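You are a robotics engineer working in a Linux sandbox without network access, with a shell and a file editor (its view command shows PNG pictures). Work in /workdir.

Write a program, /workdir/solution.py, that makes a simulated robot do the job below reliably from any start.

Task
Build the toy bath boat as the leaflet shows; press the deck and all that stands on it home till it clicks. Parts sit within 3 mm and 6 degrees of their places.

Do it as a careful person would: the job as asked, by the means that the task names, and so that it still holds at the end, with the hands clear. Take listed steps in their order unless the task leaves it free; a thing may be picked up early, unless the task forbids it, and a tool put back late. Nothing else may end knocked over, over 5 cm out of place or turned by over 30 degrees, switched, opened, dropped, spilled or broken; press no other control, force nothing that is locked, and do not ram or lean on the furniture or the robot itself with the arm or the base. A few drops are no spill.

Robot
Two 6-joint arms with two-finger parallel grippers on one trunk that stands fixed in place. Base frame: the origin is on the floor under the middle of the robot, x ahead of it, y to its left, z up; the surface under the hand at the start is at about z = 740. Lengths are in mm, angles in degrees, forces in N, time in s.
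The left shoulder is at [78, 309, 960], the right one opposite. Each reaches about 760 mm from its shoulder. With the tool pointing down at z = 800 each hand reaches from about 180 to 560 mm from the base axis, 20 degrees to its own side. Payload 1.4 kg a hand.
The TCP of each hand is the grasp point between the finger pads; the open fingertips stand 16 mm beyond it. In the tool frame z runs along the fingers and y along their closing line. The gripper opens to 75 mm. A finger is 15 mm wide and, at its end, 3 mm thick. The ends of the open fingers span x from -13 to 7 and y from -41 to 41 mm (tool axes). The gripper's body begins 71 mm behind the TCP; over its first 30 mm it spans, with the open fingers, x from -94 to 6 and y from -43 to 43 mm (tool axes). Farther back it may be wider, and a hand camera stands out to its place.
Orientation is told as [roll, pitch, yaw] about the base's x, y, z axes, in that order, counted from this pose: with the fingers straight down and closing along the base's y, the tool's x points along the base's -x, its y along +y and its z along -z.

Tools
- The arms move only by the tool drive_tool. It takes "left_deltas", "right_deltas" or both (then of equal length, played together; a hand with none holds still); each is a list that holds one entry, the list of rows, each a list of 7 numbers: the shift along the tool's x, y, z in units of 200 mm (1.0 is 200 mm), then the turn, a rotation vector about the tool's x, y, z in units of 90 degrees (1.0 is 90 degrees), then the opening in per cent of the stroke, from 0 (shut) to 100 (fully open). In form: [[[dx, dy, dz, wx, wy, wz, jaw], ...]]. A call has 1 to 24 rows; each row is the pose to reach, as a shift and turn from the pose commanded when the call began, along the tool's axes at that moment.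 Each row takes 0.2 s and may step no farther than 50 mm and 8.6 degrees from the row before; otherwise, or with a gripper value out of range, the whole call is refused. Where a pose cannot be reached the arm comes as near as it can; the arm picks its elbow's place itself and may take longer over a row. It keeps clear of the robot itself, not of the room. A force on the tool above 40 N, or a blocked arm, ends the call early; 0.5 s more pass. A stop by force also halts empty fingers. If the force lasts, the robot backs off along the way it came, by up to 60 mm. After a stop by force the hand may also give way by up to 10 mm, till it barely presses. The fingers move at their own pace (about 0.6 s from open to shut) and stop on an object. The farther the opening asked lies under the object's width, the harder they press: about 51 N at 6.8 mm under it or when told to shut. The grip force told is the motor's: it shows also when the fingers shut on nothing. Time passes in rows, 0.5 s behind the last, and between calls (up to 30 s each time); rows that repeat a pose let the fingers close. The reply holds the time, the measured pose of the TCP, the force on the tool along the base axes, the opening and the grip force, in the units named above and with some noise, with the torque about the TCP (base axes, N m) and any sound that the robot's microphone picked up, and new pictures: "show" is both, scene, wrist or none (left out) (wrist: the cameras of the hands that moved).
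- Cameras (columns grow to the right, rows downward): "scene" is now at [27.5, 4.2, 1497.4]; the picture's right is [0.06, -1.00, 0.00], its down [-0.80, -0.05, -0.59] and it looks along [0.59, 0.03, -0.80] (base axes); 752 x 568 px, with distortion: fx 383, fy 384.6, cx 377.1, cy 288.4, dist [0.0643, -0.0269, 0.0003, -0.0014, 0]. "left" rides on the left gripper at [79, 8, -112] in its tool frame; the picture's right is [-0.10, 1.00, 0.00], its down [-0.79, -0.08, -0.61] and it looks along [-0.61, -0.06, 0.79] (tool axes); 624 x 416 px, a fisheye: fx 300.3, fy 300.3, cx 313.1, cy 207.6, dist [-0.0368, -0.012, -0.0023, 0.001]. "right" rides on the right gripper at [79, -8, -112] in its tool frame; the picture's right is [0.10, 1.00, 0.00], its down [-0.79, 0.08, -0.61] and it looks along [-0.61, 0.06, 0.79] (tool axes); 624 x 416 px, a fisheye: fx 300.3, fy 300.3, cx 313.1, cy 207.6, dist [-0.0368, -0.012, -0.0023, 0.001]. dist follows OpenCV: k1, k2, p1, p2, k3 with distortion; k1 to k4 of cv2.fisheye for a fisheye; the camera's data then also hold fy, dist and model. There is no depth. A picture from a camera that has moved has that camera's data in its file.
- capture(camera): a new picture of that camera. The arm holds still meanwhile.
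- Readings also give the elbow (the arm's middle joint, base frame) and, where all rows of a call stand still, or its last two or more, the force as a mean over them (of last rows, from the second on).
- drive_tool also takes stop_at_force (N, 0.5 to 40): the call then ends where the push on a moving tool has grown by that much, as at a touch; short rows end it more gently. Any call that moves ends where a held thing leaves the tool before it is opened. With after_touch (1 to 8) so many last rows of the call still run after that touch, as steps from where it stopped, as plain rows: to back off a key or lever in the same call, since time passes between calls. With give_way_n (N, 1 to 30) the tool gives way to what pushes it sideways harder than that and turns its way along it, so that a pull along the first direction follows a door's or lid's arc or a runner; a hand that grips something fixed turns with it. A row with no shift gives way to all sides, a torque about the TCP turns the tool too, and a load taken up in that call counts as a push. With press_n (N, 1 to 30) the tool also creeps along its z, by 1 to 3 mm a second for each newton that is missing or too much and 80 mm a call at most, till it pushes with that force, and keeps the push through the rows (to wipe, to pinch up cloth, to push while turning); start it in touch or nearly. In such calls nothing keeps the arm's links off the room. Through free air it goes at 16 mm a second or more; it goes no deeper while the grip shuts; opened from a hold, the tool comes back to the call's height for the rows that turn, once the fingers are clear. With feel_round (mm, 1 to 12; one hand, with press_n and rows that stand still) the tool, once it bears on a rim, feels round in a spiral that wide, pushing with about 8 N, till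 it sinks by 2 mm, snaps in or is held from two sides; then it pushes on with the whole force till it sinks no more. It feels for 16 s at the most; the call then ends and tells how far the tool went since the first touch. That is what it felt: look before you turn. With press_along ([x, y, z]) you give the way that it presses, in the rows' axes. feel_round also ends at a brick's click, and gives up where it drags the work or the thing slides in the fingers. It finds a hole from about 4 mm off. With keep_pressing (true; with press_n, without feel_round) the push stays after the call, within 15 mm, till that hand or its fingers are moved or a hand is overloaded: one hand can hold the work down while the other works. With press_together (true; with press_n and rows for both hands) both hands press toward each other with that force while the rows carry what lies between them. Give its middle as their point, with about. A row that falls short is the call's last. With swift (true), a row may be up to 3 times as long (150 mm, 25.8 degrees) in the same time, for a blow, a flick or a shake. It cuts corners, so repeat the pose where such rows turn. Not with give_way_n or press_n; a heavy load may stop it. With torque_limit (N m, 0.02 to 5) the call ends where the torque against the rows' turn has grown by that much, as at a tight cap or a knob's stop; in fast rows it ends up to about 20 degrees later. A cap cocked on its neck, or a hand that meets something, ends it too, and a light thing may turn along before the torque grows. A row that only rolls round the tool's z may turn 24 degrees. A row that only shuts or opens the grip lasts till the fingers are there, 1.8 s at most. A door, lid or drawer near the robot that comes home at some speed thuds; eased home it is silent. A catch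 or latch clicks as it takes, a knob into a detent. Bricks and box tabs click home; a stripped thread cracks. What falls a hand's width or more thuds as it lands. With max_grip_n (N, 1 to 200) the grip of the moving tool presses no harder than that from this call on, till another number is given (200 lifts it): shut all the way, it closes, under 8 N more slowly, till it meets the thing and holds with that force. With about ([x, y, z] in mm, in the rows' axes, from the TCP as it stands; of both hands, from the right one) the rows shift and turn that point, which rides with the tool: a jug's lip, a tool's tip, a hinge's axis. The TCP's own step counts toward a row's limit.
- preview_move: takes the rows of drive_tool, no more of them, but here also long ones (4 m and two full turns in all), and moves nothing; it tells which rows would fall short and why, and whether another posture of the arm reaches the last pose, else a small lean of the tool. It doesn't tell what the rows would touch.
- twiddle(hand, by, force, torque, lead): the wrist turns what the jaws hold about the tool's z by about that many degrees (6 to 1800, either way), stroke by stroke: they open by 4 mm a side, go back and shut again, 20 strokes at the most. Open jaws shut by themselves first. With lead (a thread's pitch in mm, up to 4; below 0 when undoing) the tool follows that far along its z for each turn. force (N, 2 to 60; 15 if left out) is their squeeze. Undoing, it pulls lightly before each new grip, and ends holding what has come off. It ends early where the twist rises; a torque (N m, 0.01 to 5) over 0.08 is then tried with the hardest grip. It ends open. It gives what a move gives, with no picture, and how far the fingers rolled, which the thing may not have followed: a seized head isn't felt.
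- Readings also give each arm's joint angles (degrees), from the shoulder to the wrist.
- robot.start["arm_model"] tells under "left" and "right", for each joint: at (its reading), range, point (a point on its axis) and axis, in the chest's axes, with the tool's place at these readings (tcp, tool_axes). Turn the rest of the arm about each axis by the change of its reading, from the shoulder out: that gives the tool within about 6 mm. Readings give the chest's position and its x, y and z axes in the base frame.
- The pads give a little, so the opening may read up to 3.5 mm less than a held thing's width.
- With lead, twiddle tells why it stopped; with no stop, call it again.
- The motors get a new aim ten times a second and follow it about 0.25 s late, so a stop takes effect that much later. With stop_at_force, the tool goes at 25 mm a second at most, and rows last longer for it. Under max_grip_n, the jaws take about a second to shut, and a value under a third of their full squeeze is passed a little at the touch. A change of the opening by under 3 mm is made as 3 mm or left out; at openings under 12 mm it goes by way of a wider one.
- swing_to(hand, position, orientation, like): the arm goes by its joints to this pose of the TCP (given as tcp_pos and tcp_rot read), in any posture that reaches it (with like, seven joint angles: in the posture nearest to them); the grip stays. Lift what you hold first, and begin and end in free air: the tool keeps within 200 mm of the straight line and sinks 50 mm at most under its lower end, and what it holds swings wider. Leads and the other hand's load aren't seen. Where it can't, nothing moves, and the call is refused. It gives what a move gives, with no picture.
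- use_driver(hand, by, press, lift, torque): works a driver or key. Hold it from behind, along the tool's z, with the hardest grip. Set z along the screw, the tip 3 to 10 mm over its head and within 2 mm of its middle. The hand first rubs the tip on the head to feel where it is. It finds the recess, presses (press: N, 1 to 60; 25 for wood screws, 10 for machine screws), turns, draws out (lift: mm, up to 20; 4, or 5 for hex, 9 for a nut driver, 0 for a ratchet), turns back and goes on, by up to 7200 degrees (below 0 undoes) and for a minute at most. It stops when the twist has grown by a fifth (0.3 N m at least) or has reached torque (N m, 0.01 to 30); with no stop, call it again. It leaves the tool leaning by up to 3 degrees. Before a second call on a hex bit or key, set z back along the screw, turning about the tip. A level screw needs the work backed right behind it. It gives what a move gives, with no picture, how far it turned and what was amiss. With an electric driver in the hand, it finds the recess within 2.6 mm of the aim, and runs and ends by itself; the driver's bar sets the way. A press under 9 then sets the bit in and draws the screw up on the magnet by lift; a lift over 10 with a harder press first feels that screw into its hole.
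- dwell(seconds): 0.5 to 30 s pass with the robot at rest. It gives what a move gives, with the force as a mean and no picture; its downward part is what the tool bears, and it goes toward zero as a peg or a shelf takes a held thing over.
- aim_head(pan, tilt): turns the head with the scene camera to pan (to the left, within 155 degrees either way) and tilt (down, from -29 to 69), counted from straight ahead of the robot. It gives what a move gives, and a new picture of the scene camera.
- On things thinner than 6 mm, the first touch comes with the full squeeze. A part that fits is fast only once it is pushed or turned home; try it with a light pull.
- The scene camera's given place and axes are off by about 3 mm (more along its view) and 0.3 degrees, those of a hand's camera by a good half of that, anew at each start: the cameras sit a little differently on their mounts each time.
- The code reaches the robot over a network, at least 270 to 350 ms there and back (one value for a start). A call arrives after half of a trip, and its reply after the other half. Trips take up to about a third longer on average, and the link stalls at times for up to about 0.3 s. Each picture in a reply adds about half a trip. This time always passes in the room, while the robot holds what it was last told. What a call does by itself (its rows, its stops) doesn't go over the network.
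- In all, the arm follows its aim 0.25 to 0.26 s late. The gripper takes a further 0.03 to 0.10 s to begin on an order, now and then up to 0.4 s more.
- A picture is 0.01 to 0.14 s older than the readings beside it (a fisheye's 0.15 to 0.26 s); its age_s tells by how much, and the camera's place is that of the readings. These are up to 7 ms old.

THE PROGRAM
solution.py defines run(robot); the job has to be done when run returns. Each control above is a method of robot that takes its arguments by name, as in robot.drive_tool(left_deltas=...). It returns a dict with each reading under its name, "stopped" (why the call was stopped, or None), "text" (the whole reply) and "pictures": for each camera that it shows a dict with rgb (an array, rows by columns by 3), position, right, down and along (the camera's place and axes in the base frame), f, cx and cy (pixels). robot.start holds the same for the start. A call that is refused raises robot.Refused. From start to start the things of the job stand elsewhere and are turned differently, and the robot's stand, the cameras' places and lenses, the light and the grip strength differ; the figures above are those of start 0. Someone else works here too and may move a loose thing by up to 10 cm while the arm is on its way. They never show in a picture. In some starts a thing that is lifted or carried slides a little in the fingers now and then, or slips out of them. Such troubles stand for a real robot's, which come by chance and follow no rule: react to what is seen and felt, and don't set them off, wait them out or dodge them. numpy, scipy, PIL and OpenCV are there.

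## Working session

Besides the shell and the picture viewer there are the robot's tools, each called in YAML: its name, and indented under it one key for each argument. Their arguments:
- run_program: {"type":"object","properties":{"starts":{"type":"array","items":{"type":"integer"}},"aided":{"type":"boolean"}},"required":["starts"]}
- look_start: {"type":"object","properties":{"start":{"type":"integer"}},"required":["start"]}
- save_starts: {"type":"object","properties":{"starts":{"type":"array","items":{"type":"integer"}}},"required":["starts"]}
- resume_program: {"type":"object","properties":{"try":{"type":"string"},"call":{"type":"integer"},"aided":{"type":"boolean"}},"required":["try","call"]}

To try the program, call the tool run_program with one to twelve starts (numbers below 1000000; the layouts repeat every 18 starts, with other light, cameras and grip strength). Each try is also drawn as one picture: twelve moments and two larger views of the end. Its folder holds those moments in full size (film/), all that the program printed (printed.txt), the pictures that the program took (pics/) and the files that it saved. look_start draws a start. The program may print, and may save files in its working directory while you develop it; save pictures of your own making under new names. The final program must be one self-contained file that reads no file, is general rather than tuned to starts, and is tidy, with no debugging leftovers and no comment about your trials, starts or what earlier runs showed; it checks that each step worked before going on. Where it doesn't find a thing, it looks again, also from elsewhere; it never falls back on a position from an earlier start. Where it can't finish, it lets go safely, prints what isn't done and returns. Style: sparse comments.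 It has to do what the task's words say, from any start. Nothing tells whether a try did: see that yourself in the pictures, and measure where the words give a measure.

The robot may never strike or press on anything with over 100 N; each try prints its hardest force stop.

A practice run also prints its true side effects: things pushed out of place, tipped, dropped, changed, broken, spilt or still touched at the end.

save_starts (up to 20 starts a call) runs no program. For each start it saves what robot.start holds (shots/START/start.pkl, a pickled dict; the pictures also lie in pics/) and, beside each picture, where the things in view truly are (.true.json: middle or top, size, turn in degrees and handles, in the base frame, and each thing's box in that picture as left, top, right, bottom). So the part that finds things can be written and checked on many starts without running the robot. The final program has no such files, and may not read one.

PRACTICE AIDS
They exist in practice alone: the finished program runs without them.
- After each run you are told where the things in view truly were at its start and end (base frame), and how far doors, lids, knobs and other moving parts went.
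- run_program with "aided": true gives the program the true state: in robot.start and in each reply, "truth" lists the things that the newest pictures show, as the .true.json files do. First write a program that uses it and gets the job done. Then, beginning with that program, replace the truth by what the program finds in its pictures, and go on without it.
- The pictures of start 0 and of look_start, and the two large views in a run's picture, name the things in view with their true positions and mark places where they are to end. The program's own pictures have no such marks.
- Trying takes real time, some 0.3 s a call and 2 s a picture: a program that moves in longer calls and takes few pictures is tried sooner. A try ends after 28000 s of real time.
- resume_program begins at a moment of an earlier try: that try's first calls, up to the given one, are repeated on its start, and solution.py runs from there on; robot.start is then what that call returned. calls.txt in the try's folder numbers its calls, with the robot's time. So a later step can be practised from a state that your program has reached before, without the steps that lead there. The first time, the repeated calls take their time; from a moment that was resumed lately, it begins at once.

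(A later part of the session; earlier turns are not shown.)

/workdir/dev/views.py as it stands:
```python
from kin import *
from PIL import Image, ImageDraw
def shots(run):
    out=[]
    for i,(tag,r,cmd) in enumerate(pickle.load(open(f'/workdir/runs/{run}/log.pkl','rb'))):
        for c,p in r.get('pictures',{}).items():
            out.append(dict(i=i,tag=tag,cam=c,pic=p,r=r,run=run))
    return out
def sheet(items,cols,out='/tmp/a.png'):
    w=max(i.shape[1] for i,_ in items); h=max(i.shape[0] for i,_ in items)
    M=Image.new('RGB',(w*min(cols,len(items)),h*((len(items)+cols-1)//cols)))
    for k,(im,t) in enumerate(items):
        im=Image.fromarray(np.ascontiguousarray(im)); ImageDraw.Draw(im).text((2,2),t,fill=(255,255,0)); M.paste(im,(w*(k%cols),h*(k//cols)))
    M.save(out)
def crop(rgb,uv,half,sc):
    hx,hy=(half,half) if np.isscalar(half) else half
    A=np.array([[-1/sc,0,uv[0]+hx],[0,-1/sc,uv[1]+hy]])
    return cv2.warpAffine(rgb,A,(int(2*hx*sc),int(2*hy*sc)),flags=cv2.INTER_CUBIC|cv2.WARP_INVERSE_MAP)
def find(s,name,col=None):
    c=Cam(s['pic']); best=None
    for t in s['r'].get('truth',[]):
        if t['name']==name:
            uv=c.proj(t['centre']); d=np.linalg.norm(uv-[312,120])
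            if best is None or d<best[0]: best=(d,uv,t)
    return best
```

View /tmp/a.png

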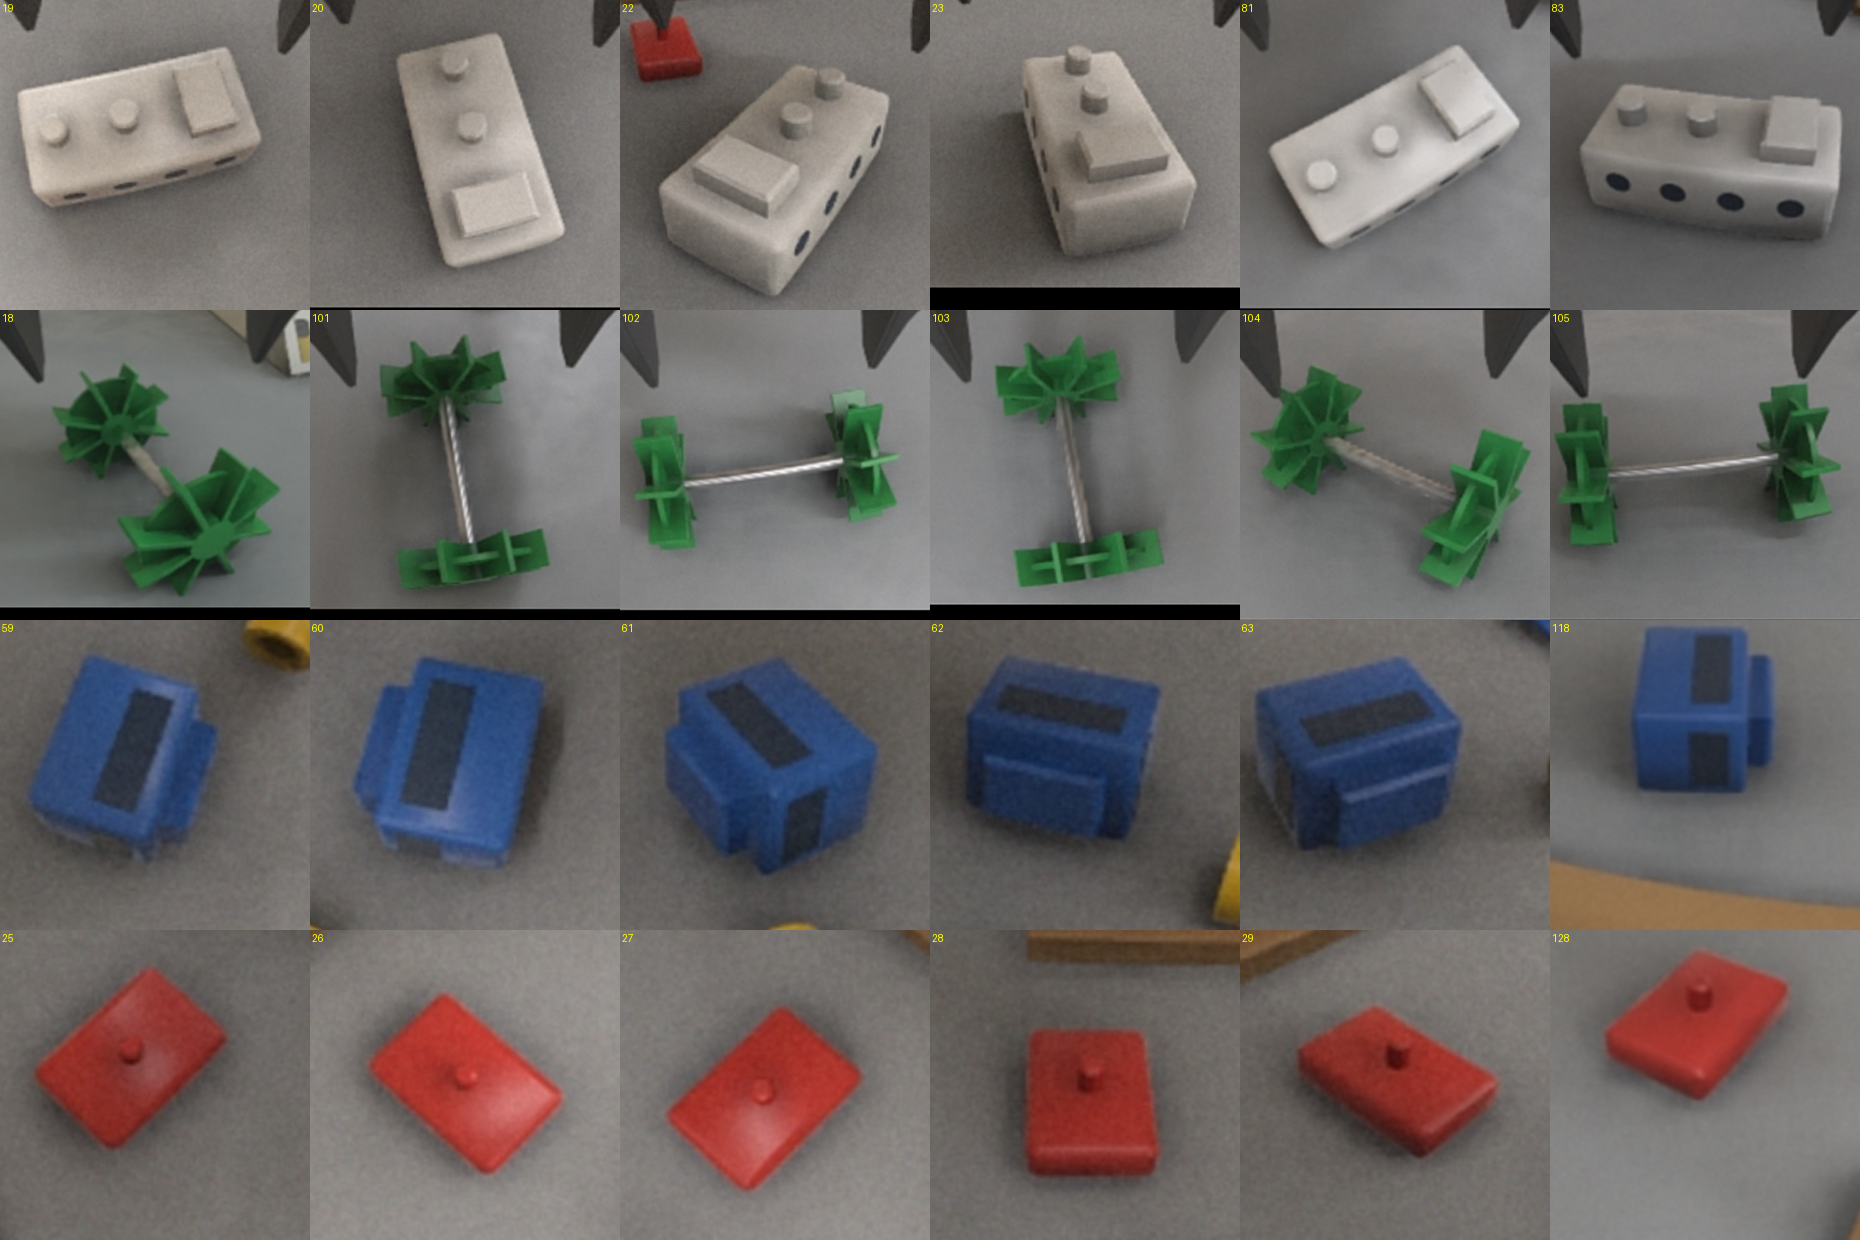

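View /tmp/b.png

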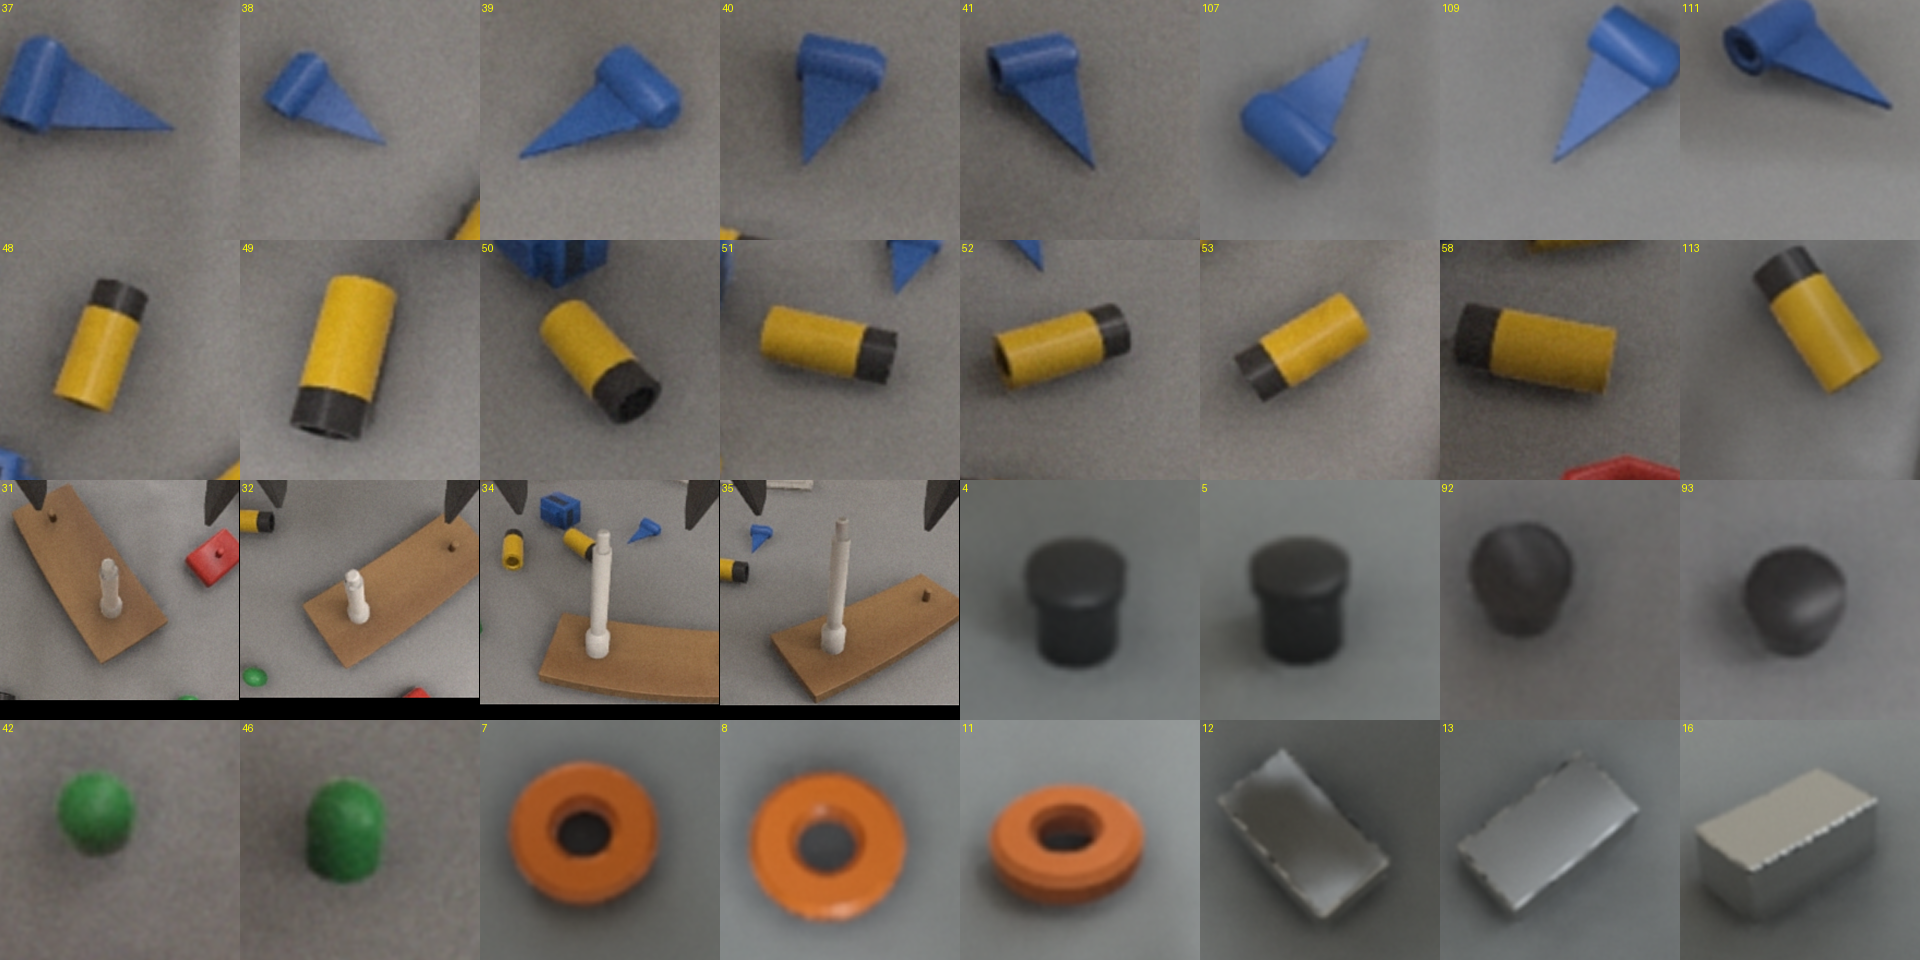

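```bash
mkdir -p /workdir/src; cd /workdir
cat > src/a_geometry.py <<'EOF'
"""Builds the toy bath boat: finds the parts by fitting their shapes to the pictures and presses them home in the leaflet's order."""
import cv2
import numpy as np
from scipy import ndimage
from scipy.spatial import ConvexHull
from scipy.spatial.transform import Rotation

TABLE = 740.0
HANDS = ("left", "right")
UP = np.array([0.0, 0.0, 1.0])
TOOL_DOWN = np.diag([-1.0, 1.0, -1.0])


# ---------------------------------------------------------------- geometry

def rot(axis, degrees):
    c, s = np.cos(np.radians(degrees)), np.sin(np.radians(degrees))
    i, j = {"x": (1, 2), "y": (2, 0), "z": (0, 1)}[axis]
    R = np.eye(3)
    R[i, i], R[i, j], R[j, i], R[j, j] = c, -s, s, c
    return R


def pose(p=(0, 0, 0), R=None):
    T = np.eye(4)
    T[:3, 3] = p
    if R is not None:
        T[:3, :3] = R
    return T


def inv(T):
    return pose(-T[:3, :3].T @ T[:3, 3], T[:3, :3].T)


def apply(T, X):
    return np.asarray(X, float) @ T[:3, :3].T + T[:3, 3]


def unit(v):
    return v / (np.linalg.norm(v, axis=-1, keepdims=True) + 1e-12)


def turn(w):
    return Rotation.from_rotvec(w).as_matrix()


def rotvec(R):
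    return Rotation.from_matrix(R).as_rotvec()


def nudge(T, d):
    """Shifts T by d[:3] and turns it about its own origin by d[3:], both in the parent's axes."""
    return pose(T[:3, 3] + d[:3], turn(d[3:]) @ T[:3, :3])


def gap(A, B):
    """The nudge that takes B to A."""
    return np.r_[A[:3, 3] - B[:3, 3], rotvec(A[:3, :3] @ B[:3, :3].T)]


def shifted(T, d):
    return pose(T[:3, 3] + d, T[:3, :3])


def heading(v):
    return np.degrees(np.arctan2(v[1], v[0]))


def wrap(a, period=360.0):
    return (a + period / 2) % period - period / 2


def angle(a, b):
    return np.degrees(np.arccos(np.clip(unit(a) @ unit(b), -1, 1)))


def spread(*sigmas):
    """Covariance from three standard deviations in mm and three in degrees."""
    return np.diag(np.r_[sigmas[:3], np.radians(sigmas[3:])] ** 2)


class Lens:
    def __init__(self, picture):
        self.f = np.array([picture["f"], picture.get("fy", picture["f"])])
        self.c = np.array([picture["cx"], picture["cy"]])
        self.k = np.r_[picture.get("dist", []), np.zeros(5)][:5]
        self.fisheye = picture.get("model") == "fisheye"

    def _stretch(self, t2):
        k = self.k
        return 1 + t2 * (k[0] + t2 * (k[1] + t2 * (k[2] + t2 * k[3])))

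    def _distort(self, x, y):
        k, r2 = self.k, np.minimum(x * x + y * y, 2.6)
        g = 1 + r2 * (k[0] + r2 * (k[1] + r2 * k[4]))
        return np.stack([x * g + 2 * k[2] * x * y + k[3] * (r2 + 2 * x * x),
                         y * g + 2 * k[3] * x * y + k[2] * (r2 + 2 * y * y)], -1)

    def project(self, X):
        if self.fisheye:
            r = np.hypot(X[..., 0], X[..., 1]) + 1e-9
            t = np.arctan2(r, X[..., 2])
            xy = X[..., :2] * (t * self._stretch(np.minimum(t * t, 2.0)) / r)[..., None]
        else:
            z = np.maximum(X[..., 2], 1.0)
            xy = self._distort(X[..., 0] / z, X[..., 1] / z)
        return xy * self.f + self.c

    def rays(self, uv):
        xy = (np.asarray(uv, float) - self.c) / self.f
        if self.fisheye:
            r = np.hypot(xy[..., 0], xy[..., 1]) + 1e-9
            t = r
            for _ in range(6):
                t = r / self._stretch(np.minimum(t * t, 2.0))
            return np.concatenate([xy * (np.sin(t) / r)[..., None], np.cos(t)[..., None]], -1)
        n = xy
        for _ in range(8):
            n = n + xy - self._distort(n[..., 0], n[..., 1])
        return unit(np.concatenate([n, np.ones_like(n[..., :1])], -1))

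    def slope(self, X):
        """Pixels per mm along the camera's axes, N x 2 x 3."""
        return np.stack([self.project(X + e * 0.05) - self.project(X - e * 0.05) for e in np.eye(3)], -1) * 10


def camera_pose(picture):
    u, _, vt = np.linalg.svd(np.array([picture["right"], picture["down"], picture["along"]], float).T)
    return pose(picture["position"], u @ vt)

EOF
cat > src/b_shapes.py <<'EOF'

# ---------------------------------------------------------------- shapes

def prism(outline, z0, z1):
    return np.array([(x, y, z) for z in (z0, z1) for x, y in outline], float)


def box(x0, x1, y0, y1, z0, z1):
    return prism([(x0, y0), (x1, y0), (x1, y1), (x0, y1)], z0, z1)


def lathe(profile, x=0.0, y=0.0, sides=24):
    a = np.arange(sides) * 2 * np.pi / sides
    return np.concatenate([np.c_[x + r * np.cos(a), y + r * np.sin(a), np.full(sides, z)] for r, z in profile])


def peg(x, y, r, z0, z1, bevel):
    return lathe([(r, z0), (r, z1 - bevel), (r - bevel, z1)], x, y, 16)


def plug(x, a, b, z0, z1, bevel):
    return np.r_[box(x - a, x + a, -b, b, z0, z1 - bevel),
                 box(x - a + bevel, x + a - bevel, bevel - b, b - bevel, z1, z1)[:4]]


def soft_box(a, b, z0, z1, r, r_low=None):
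    points = []
    for z, sign, rz in ((z0, -1, r if r_low is None else r_low), (z1, 1, r)):
        for e in np.radians([0, 30, 60, 90]):
            for k, (sx, sy) in enumerate(((1, 1), (-1, 1), (-1, -1), (1, -1))):
                for t in np.radians(90 * k + np.array([0, 30, 60, 90])):
                    out = r - rz + rz * np.cos(e)
                    points.append((sx * (a - r) + out * np.cos(t), sy * (b - r) + out * np.sin(t),
                                   z + sign * rz * (np.sin(e) - 1)))
    return np.array(points)


def inset(outline, d):
    P = np.array(outline, float)
    n = unit(np.roll(P, -1, 0) - P) @ [[0, 1], [-1, 0]]
    m = np.roll(n, 1, 0)
    return P + d * (n + m) / (1 + (n * m).sum(1))[:, None]


def across(points):
    return points[:, [0, 2, 1]]


class Shape:
    """A union of convex solids, each with its paint, and points sampled along their edges."""

    def __init__(self, solids, step=1.5):
        self.solids = solids
        self.planes, self.balls, rows, first = [], [], [], 0
        for index, (points, _) in enumerate(solids):
            hull = ConvexHull(points)
            eq = hull.equations
            self.planes.append(eq[np.unique(eq.round(4), axis=0, return_index=True)[1]])
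            middle = (points.min(0) + points.max(0)) / 2
            self.balls.append(np.r_[middle, np.linalg.norm(points - middle, axis=1).max()])
            for f, (corners, neighbours) in enumerate(zip(hull.simplices, hull.neighbors)):
                for k, g in enumerate(neighbours):
                    i, j = np.delete(corners, k)
                    if g > f and eq[f, :3] @ eq[g, :3] < 0.9995:
                        n = max(1, int(round(np.linalg.norm(points[i] - points[j]) / step)))
                        rows += [(index, first + i, first + j, (m + 0.5) / n, *eq[f, :3], *eq[g, :3]) for m in range(n)]
            first += len(points)
        rows = np.array(rows)
        self.balls = np.array(self.balls)
        self.corners = np.concatenate([points for points, _ in solids])
        self.paints = np.array([PAINTS.index(paint) for _, paint in solids])
        self.owner, self.ends, self.along = rows[:, 0].astype(int), rows[:, 1:3].astype(int), rows[:, 3:4]
        a, b = self.corners[self.ends[:, 0]], self.corners[self.ends[:, 1]]
        self.points, self.tangents = a + (b - a) * self.along, unit(b - a)
        self.faces = rows[:, 4:].reshape(-1, 2, 3)
        self.sharp = (self.faces[:, 0] * self.faces[:, 1]).sum(1) < 0.4
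        self.low, self.high = self.corners.min(0), self.corners.max(0)
        self.middle = (self.low + self.high) / 2
        self.radius = np.linalg.norm(self.corners - self.middle, axis=1).max()

    def cast(self, origin, rays):
        """Depth, paint and surface normal where each ray first meets the shape."""
        depth, paint, normal = np.full(len(rays), np.inf), np.zeros(len(rays), int), np.zeros((len(rays), 3))
        to = self.balls[:, :3] - origin
        near = (to * to).sum(1) - np.maximum(rays @ to.T, 0) ** 2 < self.balls[:, 3] ** 2 + 0.1
        for index in np.flatnonzero(near.any(0)):
            which, planes = np.flatnonzero(near[:, index]), self.planes[index]
            rate = rays[which] @ planes[:, :3].T
            rate[rate == 0] = 1e-12
            t = -(planes[:, :3] @ origin + planes[:, 3]) / rate
            entries = np.where(rate < 0, t, -np.inf)
            face = entries.argmax(1)
            enter = entries[np.arange(len(which)), face]
            hit = (enter < np.where(rate > 0, t, np.inf).min(1)) & (enter > 0) & (enter < depth[which])
            which = which[hit]
            depth[which], paint[which], normal[which] = enter[hit], self.paints[index], planes[face[hit], :3]
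        return depth, paint, normal


# Colours as seen when the table is scaled to (1, 1, 1).
COLOURS = {
    "table": (0.9, 0.9, 0.9), "red": (1.15, 0.27, 0.25), "beige": (1.5, 1.15, 0.6), "white": (1.5, 1.48, 1.42),
    "black": (0.3, 0.3, 0.3), "green": (0.25, 0.8, 0.33), "blue": (0.3, 0.55, 1.05), "yellow": (1.5, 1.2, 0.2),
    "orange": (1.5, 0.75, 0.28), "steel": (0.9, 0.9, 0.9), "wood": (1.15, 0.8, 0.48), "finger": (0.42, 0.41, 0.4),
    "glass": (0.33, 0.38, 0.45),
}
PAINTS = list(COLOURS)

EOF
cat > dev/models.py <<'EOF'
from lib import *
D=dict(hs=8,hsy=21,hx1=40,hx2=78,hy2=18,hw=29,hbow=102.5,hst=102.5,hh=40,wall=3,floor=3,nx=-10,nw=4,nz=28,cx=32,ca=21,cb=12,cw=2,ch=7,
 lip=7,dt=4,px=-15,pa=33,pb=13,ph=8,sx=-82,sr=6,sh=23,bx=42,by=15,br=3,bh=9,mx=75,mr=3.2,mh=12,lipin=3.3,
 cabh=29,cabr=3,c1=-29,c2=-5,cpr=4.7,cph=7,cwx=25,cwa=8,cwb=13,cwh=6,ptx=18,ptz=15,ptr=4,
 whh=26,whr=2,wpa=8,wpb=13,wz0=14,wz1=22,wwb=14,wwa=9,rh=11,rr=3,rpr=3,
 bolr=6.2,bolz=12,sz=30,mfz=15,msr=5,mtz=78,mtr=3.4,pz0=2,pz1=19,pz2=10,pl=33.5,psr=6.5,ringr=7,ringb=2,beb=10.5,
 ar=2.5,ay=32,ad=18,ba=65,bb=25,bt=10,bp=40,bpr=3,bph=10)
def build(d):
    g=type('G',(),d); S={}
    half=[(-g.hst,-g.hsy),(-g.hst+g.hs,-g.hw),(g.hx1,-g.hw),(g.hx2,-g.hy2)]
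    out=half+[(g.hbow,0)]+[(x,-y) for x,y in half[::-1]]
    inn=inset(out,g.wall); H=[(prism(out,0,g.floor),'red')]
    for i in range(9):
        j=(i+1)%9
        if i in (1,6):
            a,b=(i,j) if i==1 else (j,i); yo,yi=out[a][1],inn[a][1]
            H+=[(prism([out[a],inn[a],(g.nx-g.nw,yi),(g.nx-g.nw,yo)],0,g.hh),'red'),(prism([out[b],inn[b],(g.nx+g.nw,yi),(g.nx+g.nw,yo)],0,g.hh),'red'),(box(g.nx-g.nw,g.nx+g.nw,yo,yi,0,g.nz),'red')]
        else: H.append((prism([out[i],out[j],inn[j],inn[i]],0,g.hh),'red'))
    for s in (-1,1):
        H+=[(box(g.cx+s*g.ca,g.cx+s*(g.ca+g.cw),-g.cb-g.cw,g.cb+g.cw,0,g.ch),'red'),(box(g.cx-g.ca,g.cx+g.ca,s*g.cb,s*(g.cb+g.cw),0,g.ch),'red')]
    S['hull']=H
    t=g.lip+g.dt
    S['deck']=[(p,'beige') for p in (prism(inset(out,g.lipin),0,g.lip),prism(out,g.lip,t),plug(g.px,g.pa,g.pb,t-1,t+g.ph,1),peg(g.sx,0,g.sr,t-1,t+g.sh,1),peg(g.bx,g.by,g.br,t-1,t+g.bh,.8),peg(g.bx,-g.by,g.br,t-1,t+g.bh,.8),peg(g.mx,0,g.mr,t-1,t+g.mh,.8))]
    S['cabin']=[(p,'white') for p in (soft_box(40,20,0,g.cabh,g.cabr,1),peg(g.c1,0,g.cpr,g.cabh-1,g.cabh+g.cph,1),peg(g.c2,0,g.cpr,g.cabh-1,g.cabh+g.cph,1),plug(g.cwx,g.cwa,g.cwb,g.cabh-1,g.cabh+g.cwh,1))]+[(across(lathe([(g.ptr,-20.1),(g.ptr,20.1)],k*g.ptx,g.ptz,16)),'glass') for k in (-1.5,-.5,.5,1.5)]
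    S['wheelhouse']=[(soft_box(13,18,0,g.whh,g.whr,1),'blue'),(plug(0,g.wpa,g.wpb,g.whh-1,32,1),'blue'),(box(0,13.1,-g.wwb,g.wwb,g.wz0,g.wz1),'glass'),(box(-g.wwa,g.wwa,-18.1,18.1,g.wz0,g.wz1),'glass')]
    S['roof']=[(soft_box(15,22,0,g.rh,g.rr,1),'red'),(peg(0,0,g.rpr,g.rh-1,19,.8),'red')]
    S['bollard']=[(lathe([(g.bolr,0),(g.bolr,13)]),'black'),(lathe([(7.5,g.bolz),(7.5,14.5),(5,15.7),(2,16)]),'black')]
    S['stack']=[(lathe([(9,0),(9,g.sz)]),'yellow'),(lathe([(9,g.sz),(9,40)]),'black')]
    S['mast']=[(lathe([(7,0),(7,g.mfz),(g.msr,g.mfz+3)]),'white'),(lathe([(g.msr,5),(g.msr,g.mtz)]),'white'),(peg(0,0,g.mtr,g.mtz-1,90,.8),'white')]
    S['pennant']=[(lathe([(g.psr,0),(g.psr,19),(g.psr-2,21)]),'blue'),(across(prism([(-5,g.pz0),(-5,g.pz1),(-g.pl,g.pz2)],-.8,.8)),'blue')]
    a=np.arange(13)*np.pi/6
    S['ring']=[(np.array([(r*np.cos(t),r*np.sin(t),z) for t in np.linspace(k,k+1,2)*np.pi/10 for r,z in ((g.ringr,1),(g.ringr+1,0),(16-g.ringb,0),(16,g.ringb),(16,9-g.ringb),(16-g.ringb,9),(g.ringr+1,9),(g.ringr,8))]),'orange') for k in range(20)]
    S['beacon']=[(lathe([(7.5,0)]+[(7.5*np.cos(e),g.beb+(18-g.beb)*np.sin(e)) for e in np.radians([0,20,40,60,80])]),'green')]
    S['ballast']=[(box(-20,20,-11,11,0,18),'steel')]
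    S['axle']=[(across(lathe([(g.ar,-33),(g.ar,33)],sides=12)),'steel')]
    for s in (-1,1):
        m=(g.ay+45)/2
        S['axle']+=[(across(lathe([(g.ad,s*(m-1)),(g.ad,s*(m+1))])),'green')]+[(box(-25,25,s*g.ay,s*45,-.9,.9)@rot('y',45*k).T,'green') for k in range(4)]
    S['board']=[(box(-g.ba,g.ba,-g.bb,g.bb,0,g.bt),'wood')]
    return S
NAMES={'red boat hull':'hull','beige boat deck':'deck','white cabin':'cabin','blue wheelhouse':'wheelhouse','red roof':'roof','black bollard':'bollard','yellow smokestack':'stack','white mast':'mast','blue pennant':'pennant','orange life ring':'ring','green beacon':'beacon','steel ballast block':'ballast','green paddle axle':'axle'}
EOF
cat > dev/lib.py <<'EOF'
import glob,pickle,os
for _f in sorted(glob.glob('/workdir/src/[a-z]_*.py')):
    exec(compile(open(_f).read(),_f,'exec'))
np.set_printoptions(precision=2,suppress=True,linewidth=170)
EOF
cd dev; python3 -c "
from models import *
import time; t=time.time()
S={k:Shape(v) for k,v in build(D).items()}
print(time.time()-t,{k:len(v.points) for k,v in S.items()})
from views import shots
s=shots('004_start10')[20]
print(s['r']['truth'][:2]); print([ (t['name'],t['yaw'],t['tilt']) for t in s['r']['truth']])
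"
```

```text
0.18215203285217285 {'hull': 3802, 'deck': 2538, 'cabin': 3930, 'wheelhouse': 1474, 'roof': 1060, 'bollard': 456, 'stack': 840, 'mast': 1776, 'pennant': 537, 'ring': 1240, 'beacon': 504, 'ballast': 216, 'axle': 2264, 'board': 508}
[{'name': 'red boat hull', 'centre': [299.0, -169.0, 760.0], 'size': [205.0, 58.0, 40.0], 'yaw': 133.0, 'tilt': 0, 'foot_top_z': [740.0, 780.0]}, {'name': 'steel ballast block', 'centre': [289.0, 103.0, 749.0], 'size': [40.0, 22.0, 18.0], 'yaw': 87.0, 'tilt': 0, 'foot_top_z': [740.0, 758.0]}]
[('red boat hull', 133.0, 0), ('steel ballast block', 87.0, 0), ('green paddle axle', 102.0, 0), ('orange life ring', 176.0, 0), ('orange life ring', 150.0, 0), ('beige boat deck', -31.0, 0), ('black bollard', 135.0, 0), ('black bollard', -80.0, 0), ('white cabin', 162.0, 0), ('blue wheelhouse', -176.0, 90), ('red roof', 124.0, 0), ('green beacon', -82.0, 0), ('white mast', -58.0, 0), ('blue pennant', -7.0, 90), ('yellow smokestack', -94.0, 90), ('yellow smokestack', 54.0, 90)]
```

```bash
cd /workdir; cat > src/c_vision.py <<'EOF'

# ---------------------------------------------------------------- fitting shapes to pictures

def _contrasts():
    """For each pair of paints, the mix of channels that steps by one between them and minds shading least."""
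    colours = np.array(list(COLOURS.values()))
    table = np.zeros((len(colours), len(colours), 3))
    for i, a in enumerate(colours):
        for j, b in enumerate(colours):
            d = a - b if np.abs(a - b).max() > 0.05 else 0.3 * a
            w = np.linalg.solve(0.004 * np.eye(3) + 0.06 * (np.outer(a, a) + np.outer(b, b)), d)
            table[i, j] = w / (w @ d)
    return table


CONTRASTS = _contrasts()
NEUTRAL = np.array([np.ptp(c) < 0.2 for c in COLOURS.values()])
STEEL, WHITE, BLACK, FINGER = (PAINTS.index(p) for p in ("steel", "white", "black", "finger"))


class Frame:
    """A pose in its parent's axes, with what was believed of it before the fit."""

    def __init__(self, T, cov=None, parent=None):
        self.T, self.prior, self.cov, self.parent = T, T, cov, parent

    def world(self):
        return self.T if self.parent is None else self.parent.world() @ self.T

    def chain(self):
        return [self] + (self.parent.chain() if self.parent else [])


class Body:
    def __init__(self, shape, frame):
        self.shape, self.frame = shape, frame


class View:
    def __init__(self, picture, frame, blockers=()):
        self.lens, self.frame, self.blockers = Lens(picture), frame, list(blockers)
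        rgb = picture["rgb"].astype(np.float32)
        self.size = np.array(rgb.shape[1::-1])
        self.image = cv2.GaussianBlur(rgb / self._table_colour(rgb), (0, 0), 0.6)
        self._slopes = {}

    def _table_colour(self, rgb):
        uv = np.stack(np.meshgrid(np.arange(4, self.size[0], 8), np.arange(4, self.size[1], 8)), -1).reshape(-1, 2)
        X = self.on_level(uv, TABLE)
        good = (np.abs(X[:, 0] - 480) < 280) & (np.abs(X[:, 1]) < 520) & self.shows(uv)
        good &= np.isinf(self.cast(self.blockers, uv)[0])
        pixels = rgb[uv[:, 1], uv[:, 0]][good if good.sum() > 60 else slice(None)]
        grey = pixels[np.ptp(pixels, axis=1) < 0.22 * pixels.max(1)]
        return np.median(grey if len(grey) > 30 else pixels, axis=0) + np.float32(1e-3)

    def project(self, X):
        return self.lens.project(apply(inv(self.frame.world()), X))

    def shows(self, uv, margin=3):
        inside = (uv > margin).all(-1) & (uv < self.size - 1 - margin).all(-1)
        return inside & (np.linalg.norm(uv - self.lens.c, axis=-1) < 300 - margin if self.lens.fisheye else True)

    def on_level(self, uv, z):
        T = self.frame.world()
        rays = self.lens.rays(uv) @ T[:3, :3].T
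        return T[:3, 3] + rays * ((z - T[2, 3]) / np.minimum(rays[..., 2], -1e-3))[..., None]

    def cast(self, bodies, uv):
        rays, eye = self.lens.rays(uv), self.frame.world()
        depth, paint, normal = np.full(len(uv), np.inf), np.zeros(len(uv), int), np.tile(UP, (len(uv), 1))
        for body in bodies:
            world = body.frame.world()
            T = inv(world) @ eye
            d, p, n = body.shape.cast(T[:3, 3], rays @ T[:3, :3].T)
            nearer = d < depth
            depth[nearer], paint[nearer], normal[nearer] = d[nearer], p[nearer], n[nearer] @ world[:3, :3].T
        return depth, paint, normal

    def slopes(self, blur):
        if blur not in self._slopes:
            image = cv2.GaussianBlur(self.image, (0, 0), blur)
            gain = 2.5 * np.hypot(blur, 1.0) / 8
            self._slopes[blur] = np.concatenate([cv2.Sobel(image, -1, 1, 0), cv2.Sobel(image, -1, 0, 1)], -1) * gain
        return self._slopes[blur]


class Outline:
    """The edges of a body that a view should show, and where the picture has them."""

    def __init__(self, view, body, others=(), spacing=3.0):
        self.view, self.body = view, body
        shape, lens = body.shape, view.lens
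        T = inv(view.frame.world()) @ body.frame.world()
        sight = unit(shape.points - inv(T)[:3, 3])
        facing = (shape.faces * sight[:, None]).sum(2) < 0
        index = np.flatnonzero((facing[:, 0] != facing[:, 1]) | (facing.all(1) & shape.sharp))
        X = apply(T, shape.points[index])
        uv = lens.project(X)
        tangent = lens.project(X + 0.1 * shape.tangents[index] @ T[:3, :3].T) - uv
        normal = unit(tangent) @ [[0, 1], [-1, 0]]
        outward = lens.project(X + 0.1 * shape.faces[index].sum(1) @ T[:3, :3].T) - uv
        normal *= np.where((normal * outward).sum(1) < 0, -1, 1)[:, None]
        bodies = [body] + [b for b in view.blockers + list(others) if b is not body]
        keep = np.flatnonzero(view.shows(uv, 5) & (X[:, 2] > 0) & (np.linalg.norm(tangent, axis=1) > 0.02 * lens.f[0] / np.linalg.norm(X, axis=1)))
        far = np.linalg.norm(X[keep], axis=1)
        keep = keep[view.cast(bodies, uv[keep])[0] > far - 0.4]
        cells = np.c_[np.floor(uv[keep] / spacing), np.round(normal[keep] * 1.2)]
        keep = keep[np.unique(cells, axis=0, return_index=True)[1]]
        index, X, uv, normal = index[keep], X[keep], uv[keep], normal[keep]
        steps = np.array([-2.2, -0.5, 0.5, 2.2]) if lens.fisheye else np.array([-0.9, -0.3, 0.3, 0.9])
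        depth, paint, faces = view.cast(bodies, (uv[:, None] + normal[:, None] * steps[:, None]).reshape(-1, 2))
        depth, paint, faces = depth.reshape(-1, 4), paint.reshape(-1, 4), faces.reshape(-1, 4, 3)
        inner, outer = paint[:, 1], paint[:, 2]
        same = inner == outer
        rise = faces[:, 1, 2] - faces[:, 2, 2]
        good = (paint[:, 0] == inner) & (paint[:, 3] == outer) & (~same | (np.abs(rise) > 0.6))
        good &= (outer != FINGER) | (inner == FINGER) | (depth[:, 2] > np.linalg.norm(X, axis=1))
        good &= ~(np.isin(inner, (BLACK, FINGER)) & np.isin(outer, (BLACK, FINGER)))
        mix = CONTRASTS[inner, outer] * np.where(same, np.sign(rise), 1)[:, None]
        either = (inner == STEEL) & NEUTRAL[outer]
        trust = np.where(same | either, 0.4, 1.0)
        self.index, self.normal, self.mix = index[good], normal[good], mix[good]
        self.either, self.trust, self.inner, self.outer = either[good], trust[good], inner[good], outer[good]
        self.points = shape.points[self.index]
        self.found, self.weight = uv[good], np.zeros(good.sum())

    def place(self):
        return apply(self.body.frame.world(), self.points)

    def errors(self):
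        return ((self.view.project(self.place()) - self.found) * self.normal).sum(1)

    def match(self, reach):
        """Looks along each edge's normal for the step in colour that it should make."""
        if not len(self.points):
            return self
        uv = self.view.project(self.place())
        t = np.arange(-reach - 1.5, reach + 1.6, 0.5)
        side = self.normal @ [[0, 1], [-1, 0]]
        profile = 0
        for s in (-1.0, 0.0, 1.0):
            at = ((uv + s * side)[:, None] + self.normal[:, None] * t[:, None]).astype(np.float32)
            profile = profile + cv2.remap(self.view.image, at, None, cv2.INTER_LINEAR, borderMode=cv2.BORDER_REPLICATE)
        signal = (profile * self.mix[:, None]).sum(2) / 3
        step, t = signal[:, :-4] - signal[:, 4:], t[2:-2]
        step = np.where(self.either[:, None], np.abs(step), step)
        peaks = (step[:, 1:-1] >= step[:, :-2]) & (step[:, 1:-1] > step[:, 2:])
        merit = np.where(peaks, np.minimum(step[:, 1:-1], 0.7) * np.exp(-0.7 * (t[1:-1] / reach) ** 2), -1)
        best, rows = merit.argmax(1) + 1, np.arange(len(uv))
        a, b, c = step[rows, best - 1], step[rows, best], step[rows, best + 1]
        offset = t[best] + 0.25 * np.clip((a - c) / np.minimum(a - 2 * b + c, -1e-9), -1, 1)
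        self.found = uv + self.normal * offset[:, None]
        self.weight = self.trust * np.clip((b - 0.06) / 0.22, 0, 1) * (merit.max(1) > 0)
        return self

    def support(self, tolerance=1.0):
        """The share of the expected edges that the picture has."""
        if len(self.points) < 4:
            return 0.0
        return (self.weight * (np.abs(self.errors()) < tolerance)).sum() / self.trust.sum()

    def search(self, reach, blur=1.5):
        """The best shift of the whole outline in the picture, and how well it then fits."""
        if len(self.points) < 4:
            return np.zeros(2), 0.0
        stride = 2 if blur >= 1.5 else 1
        reach = int(np.ceil(reach / stride)) * stride
        slopes = cv2.copyMakeBorder(self.view.slopes(blur), reach, reach, reach, reach, cv2.BORDER_CONSTANT)
        uv = np.clip(np.round(self.view.project(self.place())).astype(int), 0, self.view.size - 1)
        mixes = -(self.normal[:, :, None] * self.mix[:, None]).reshape(-1, 6).astype(np.float32)
        total = 0
        for (u, v), mix, either, trust in zip(uv, mixes, self.either, self.trust):
            step = slopes[v:v + 2 * reach + 1:stride, u:u + 2 * reach + 1:stride] @ mix
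            total = total + trust * np.clip(np.abs(step) if either else step, -0.3, 0.6)
        v, u = np.unravel_index(total.argmax(), total.shape)
        return np.array([u, v]) * stride - reach, total.max() / self.trust.sum() / 0.6


def equations(outlines, frames, scale):
    """Normal equations of the edge errors for nudges of the frames."""
    H, g = np.zeros((6 * len(frames),) * 2), np.zeros(6 * len(frames))
    for outline in outlines:
        if not len(outline.points):
            continue
        X, eye = outline.place(), outline.view.frame.world()
        local = apply(inv(eye), X)
        error = ((outline.view.lens.project(local) - outline.found) * outline.normal).sum(1)
        pull = (outline.view.lens.slope(local) * outline.normal[:, :, None]).sum(1) @ eye[:3, :3].T
        J = np.zeros((len(X), len(g)))
        for k, frame in enumerate(frames):
            sign = (frame in outline.body.frame.chain()) - (frame in outline.view.frame.chain())
            if sign:
                R = frame.parent.world()[:3, :3] if frame.parent else np.eye(3)
                J[:, 6 * k:6 * k + 6] = sign * np.c_[pull @ R, np.cross(X - frame.world()[:3, 3], pull) @ R]
        weight = outline.weight / (1 + (error / scale) ** 2) ** 2 / max(0.7, scale) ** 2
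        H += J.T @ (J * weight[:, None])
        g += J.T @ (weight * error)
    return H, g


def adjust(outlines, frames, scale, rounds=3):
    """Moves the frames so that the matched edges fit; returns the covariance of the result."""
    for _ in range(rounds):
        H, g = equations(outlines, frames, scale)
        for k, frame in enumerate(frames):
            part, information = slice(6 * k, 6 * k + 6), np.linalg.inv(frame.cov)
            H[part, part] += information
            g[part] += information @ gap(frame.T, frame.prior)
        step = -np.linalg.solve(H, g)
        for k, frame in enumerate(frames):
            frame.T = nudge(frame.T, step[6 * k:6 * k + 6])
    return np.linalg.inv(H)


def fit(pairs, frames, others=(), reaches=(6, 3, 2)):
    """Fits the frames to the edges of (view, body) pairs, from coarse to fine."""
    bodies = list({id(b): b for b in [body for _, body in pairs] + list(others)}.values())
    for reach in reaches:
        outlines = [Outline(view, body, bodies) for view, body in pairs]
        for scale in (0.7, 0.4):
            cov = adjust([outline.match(reach) for outline in outlines], frames, scale * reach, 2)
    return outlines, cov


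def slide(outline, shift, frame):
    """Moves a frame as its prior allows so that the outline shifts that far in the picture."""
    outline.found = outline.view.project(outline.place()) + shift
    outline.weight = np.full(len(outline.points), 3.0 / len(outline.points))
    prior, frame.prior = frame.prior, frame.T
    adjust([outline], [frame], 1.0 + np.linalg.norm(shift) * 2, 1)
    adjust([outline], [frame], 2.0, 2)
    frame.prior = prior

EOF
cat > dev/draw.py <<'EOF'
from lib import *
from views import sheet
def overlay(view,rgb,outlines,box=None,sc=3,pad=14,size=None,extra=()):
    uvs=[view.project(o.place()) for o in outlines]
    if box is None:
        a=np.concatenate(uvs+[np.zeros((0,2))]); 
        if not len(a): a=np.array([[250,100],[380,220]])
        lo,hi=a.min(0)-pad,a.max(0)+pad
    else: lo,hi=np.array(box[:2],float),np.array(box[2:],float)
    if size is not None:
        size=np.array([size,size] if np.isscalar(size) else size); sc=(size/(hi-lo)).min(); m=(lo+hi)/2; lo,hi=m-size/sc/2,m+size/sc/2
    s=-1 if view.lens.fisheye else 1; o0=hi if s<0 else lo
    A=np.array([[s/sc,0,o0[0]],[0,s/sc,o0[1]]])
    im=cv2.warpAffine(rgb,A,tuple(np.round((hi-lo)*sc).astype(int)),flags=cv2.INTER_CUBIC|cv2.WARP_INVERSE_MAP)
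    for o,uv in zip(outlines,uvs):
        e=o.errors()
        for p,w,er,tr in zip((uv-o0)*sc*s,o.weight,e,o.trust):
            col=(0,255,0) if w>0.3*tr and abs(er)<0.8 else (255,255,0) if w>0.3*tr else (255,0,255)
            cv2.circle(im,tuple(np.round(p*16).astype(int)),16,col,-1,cv2.LINE_AA,4)
    for X in extra:
        cv2.drawMarker(im,tuple(np.round((view.project(np.array(X,float))-o0)*sc*s).astype(int)),(0,255,255),cv2.MARKER_CROSS,10,1)
    return im
EOF
cat > dev/truth.py <<'EOF'
from models import *
from views import shots
def rpyR(rpy): return Rotation.from_euler('xyz',rpy,degrees=True).as_matrix()@TOOL_DOWN
def tcp(r,h): return pose(r[h+'_tcp_pos'],rpyR(r[h+'_tcp_rot']))
def truth_poses(t,shape):
    """candidate poses"""
    n=NAMES[t['name']]; c=np.array(t['centre'])
    if t['tilt']==0: Rs=[rot('z',t['yaw'])]
    else: Rs=[rot('z',t['yaw']+a)@M for a in (0,90,180,270) for M in ([rot('y',-90)] if n!='pennant' else [rot('x',90)@rot('z',10),rot('x',-90)@rot('z',-10)])]
    out=[]
    for R in Rs:
        p=c-R@shape.middle
        if n!='mast': p[2]=TABLE-(shape.corners@R.T)[:,2].min()
        out.append(pose(p,R))
    return out
def crude_gripper(w):
    S=[(box(-94,6,-50,50,-130,-68),'finger')]
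    for s in (-1,1):
        S.append((np.r_[box(-8,5,s*w/2-s,s*(w/2+6),17,17)[:4],box(-85,12,s*w/2-s,s*(w/2+26),-71,-71)[:4]],'finger'))
    return Shape(S,10)
EOF
cd dev; cat > t1.py <<'EOF'
from truth import *; from draw import *
import time
SH={k:Shape(v) for k,v in build(D).items()}
S=shots('004_start10')+shots('004_start16'); G=crude_gripper(75)
it=[]
for k in (65,68,70,22,102,61,37,50,34,0):
    s=S[k]
    if s['cam']=='scene': continue
    t0=time.time()
    hand=Frame(tcp(s['r'],s['cam']),spread(8,8,8,4,4,4)); cam=Frame(inv(hand.T)@camera_pose(s['pic']),parent=hand)
    v=View(s['pic'],cam,[Body(G,hand)])
    bodies=[Body(SH[NAMES[t['name']]],Frame(truth_poses(t,SH[NAMES[t['name']]])[0])) for t in s['r']['truth'] if t['tilt']==0]
    ol=[Outline(v,b,bodies) for b in bodies]
    if k in (65,68,70,22,102,34): it.append((overlay(v,s['pic']['rgb'],ol,box=(0,0,624,416),sc=1),str(k)))
    print(k,time.time()-t0)
sheet(it,3)
EOF
python3 t1.py
```

```text
65 0.08134770393371582
68 0.07645392417907715
70 0.06553769111633301
22 0.06654858589172363
102 0.04950237274169922
61 0.04804086685180664
37 0.03253006935119629
50 0.050978899002075195
34 0.061550140380859375
```

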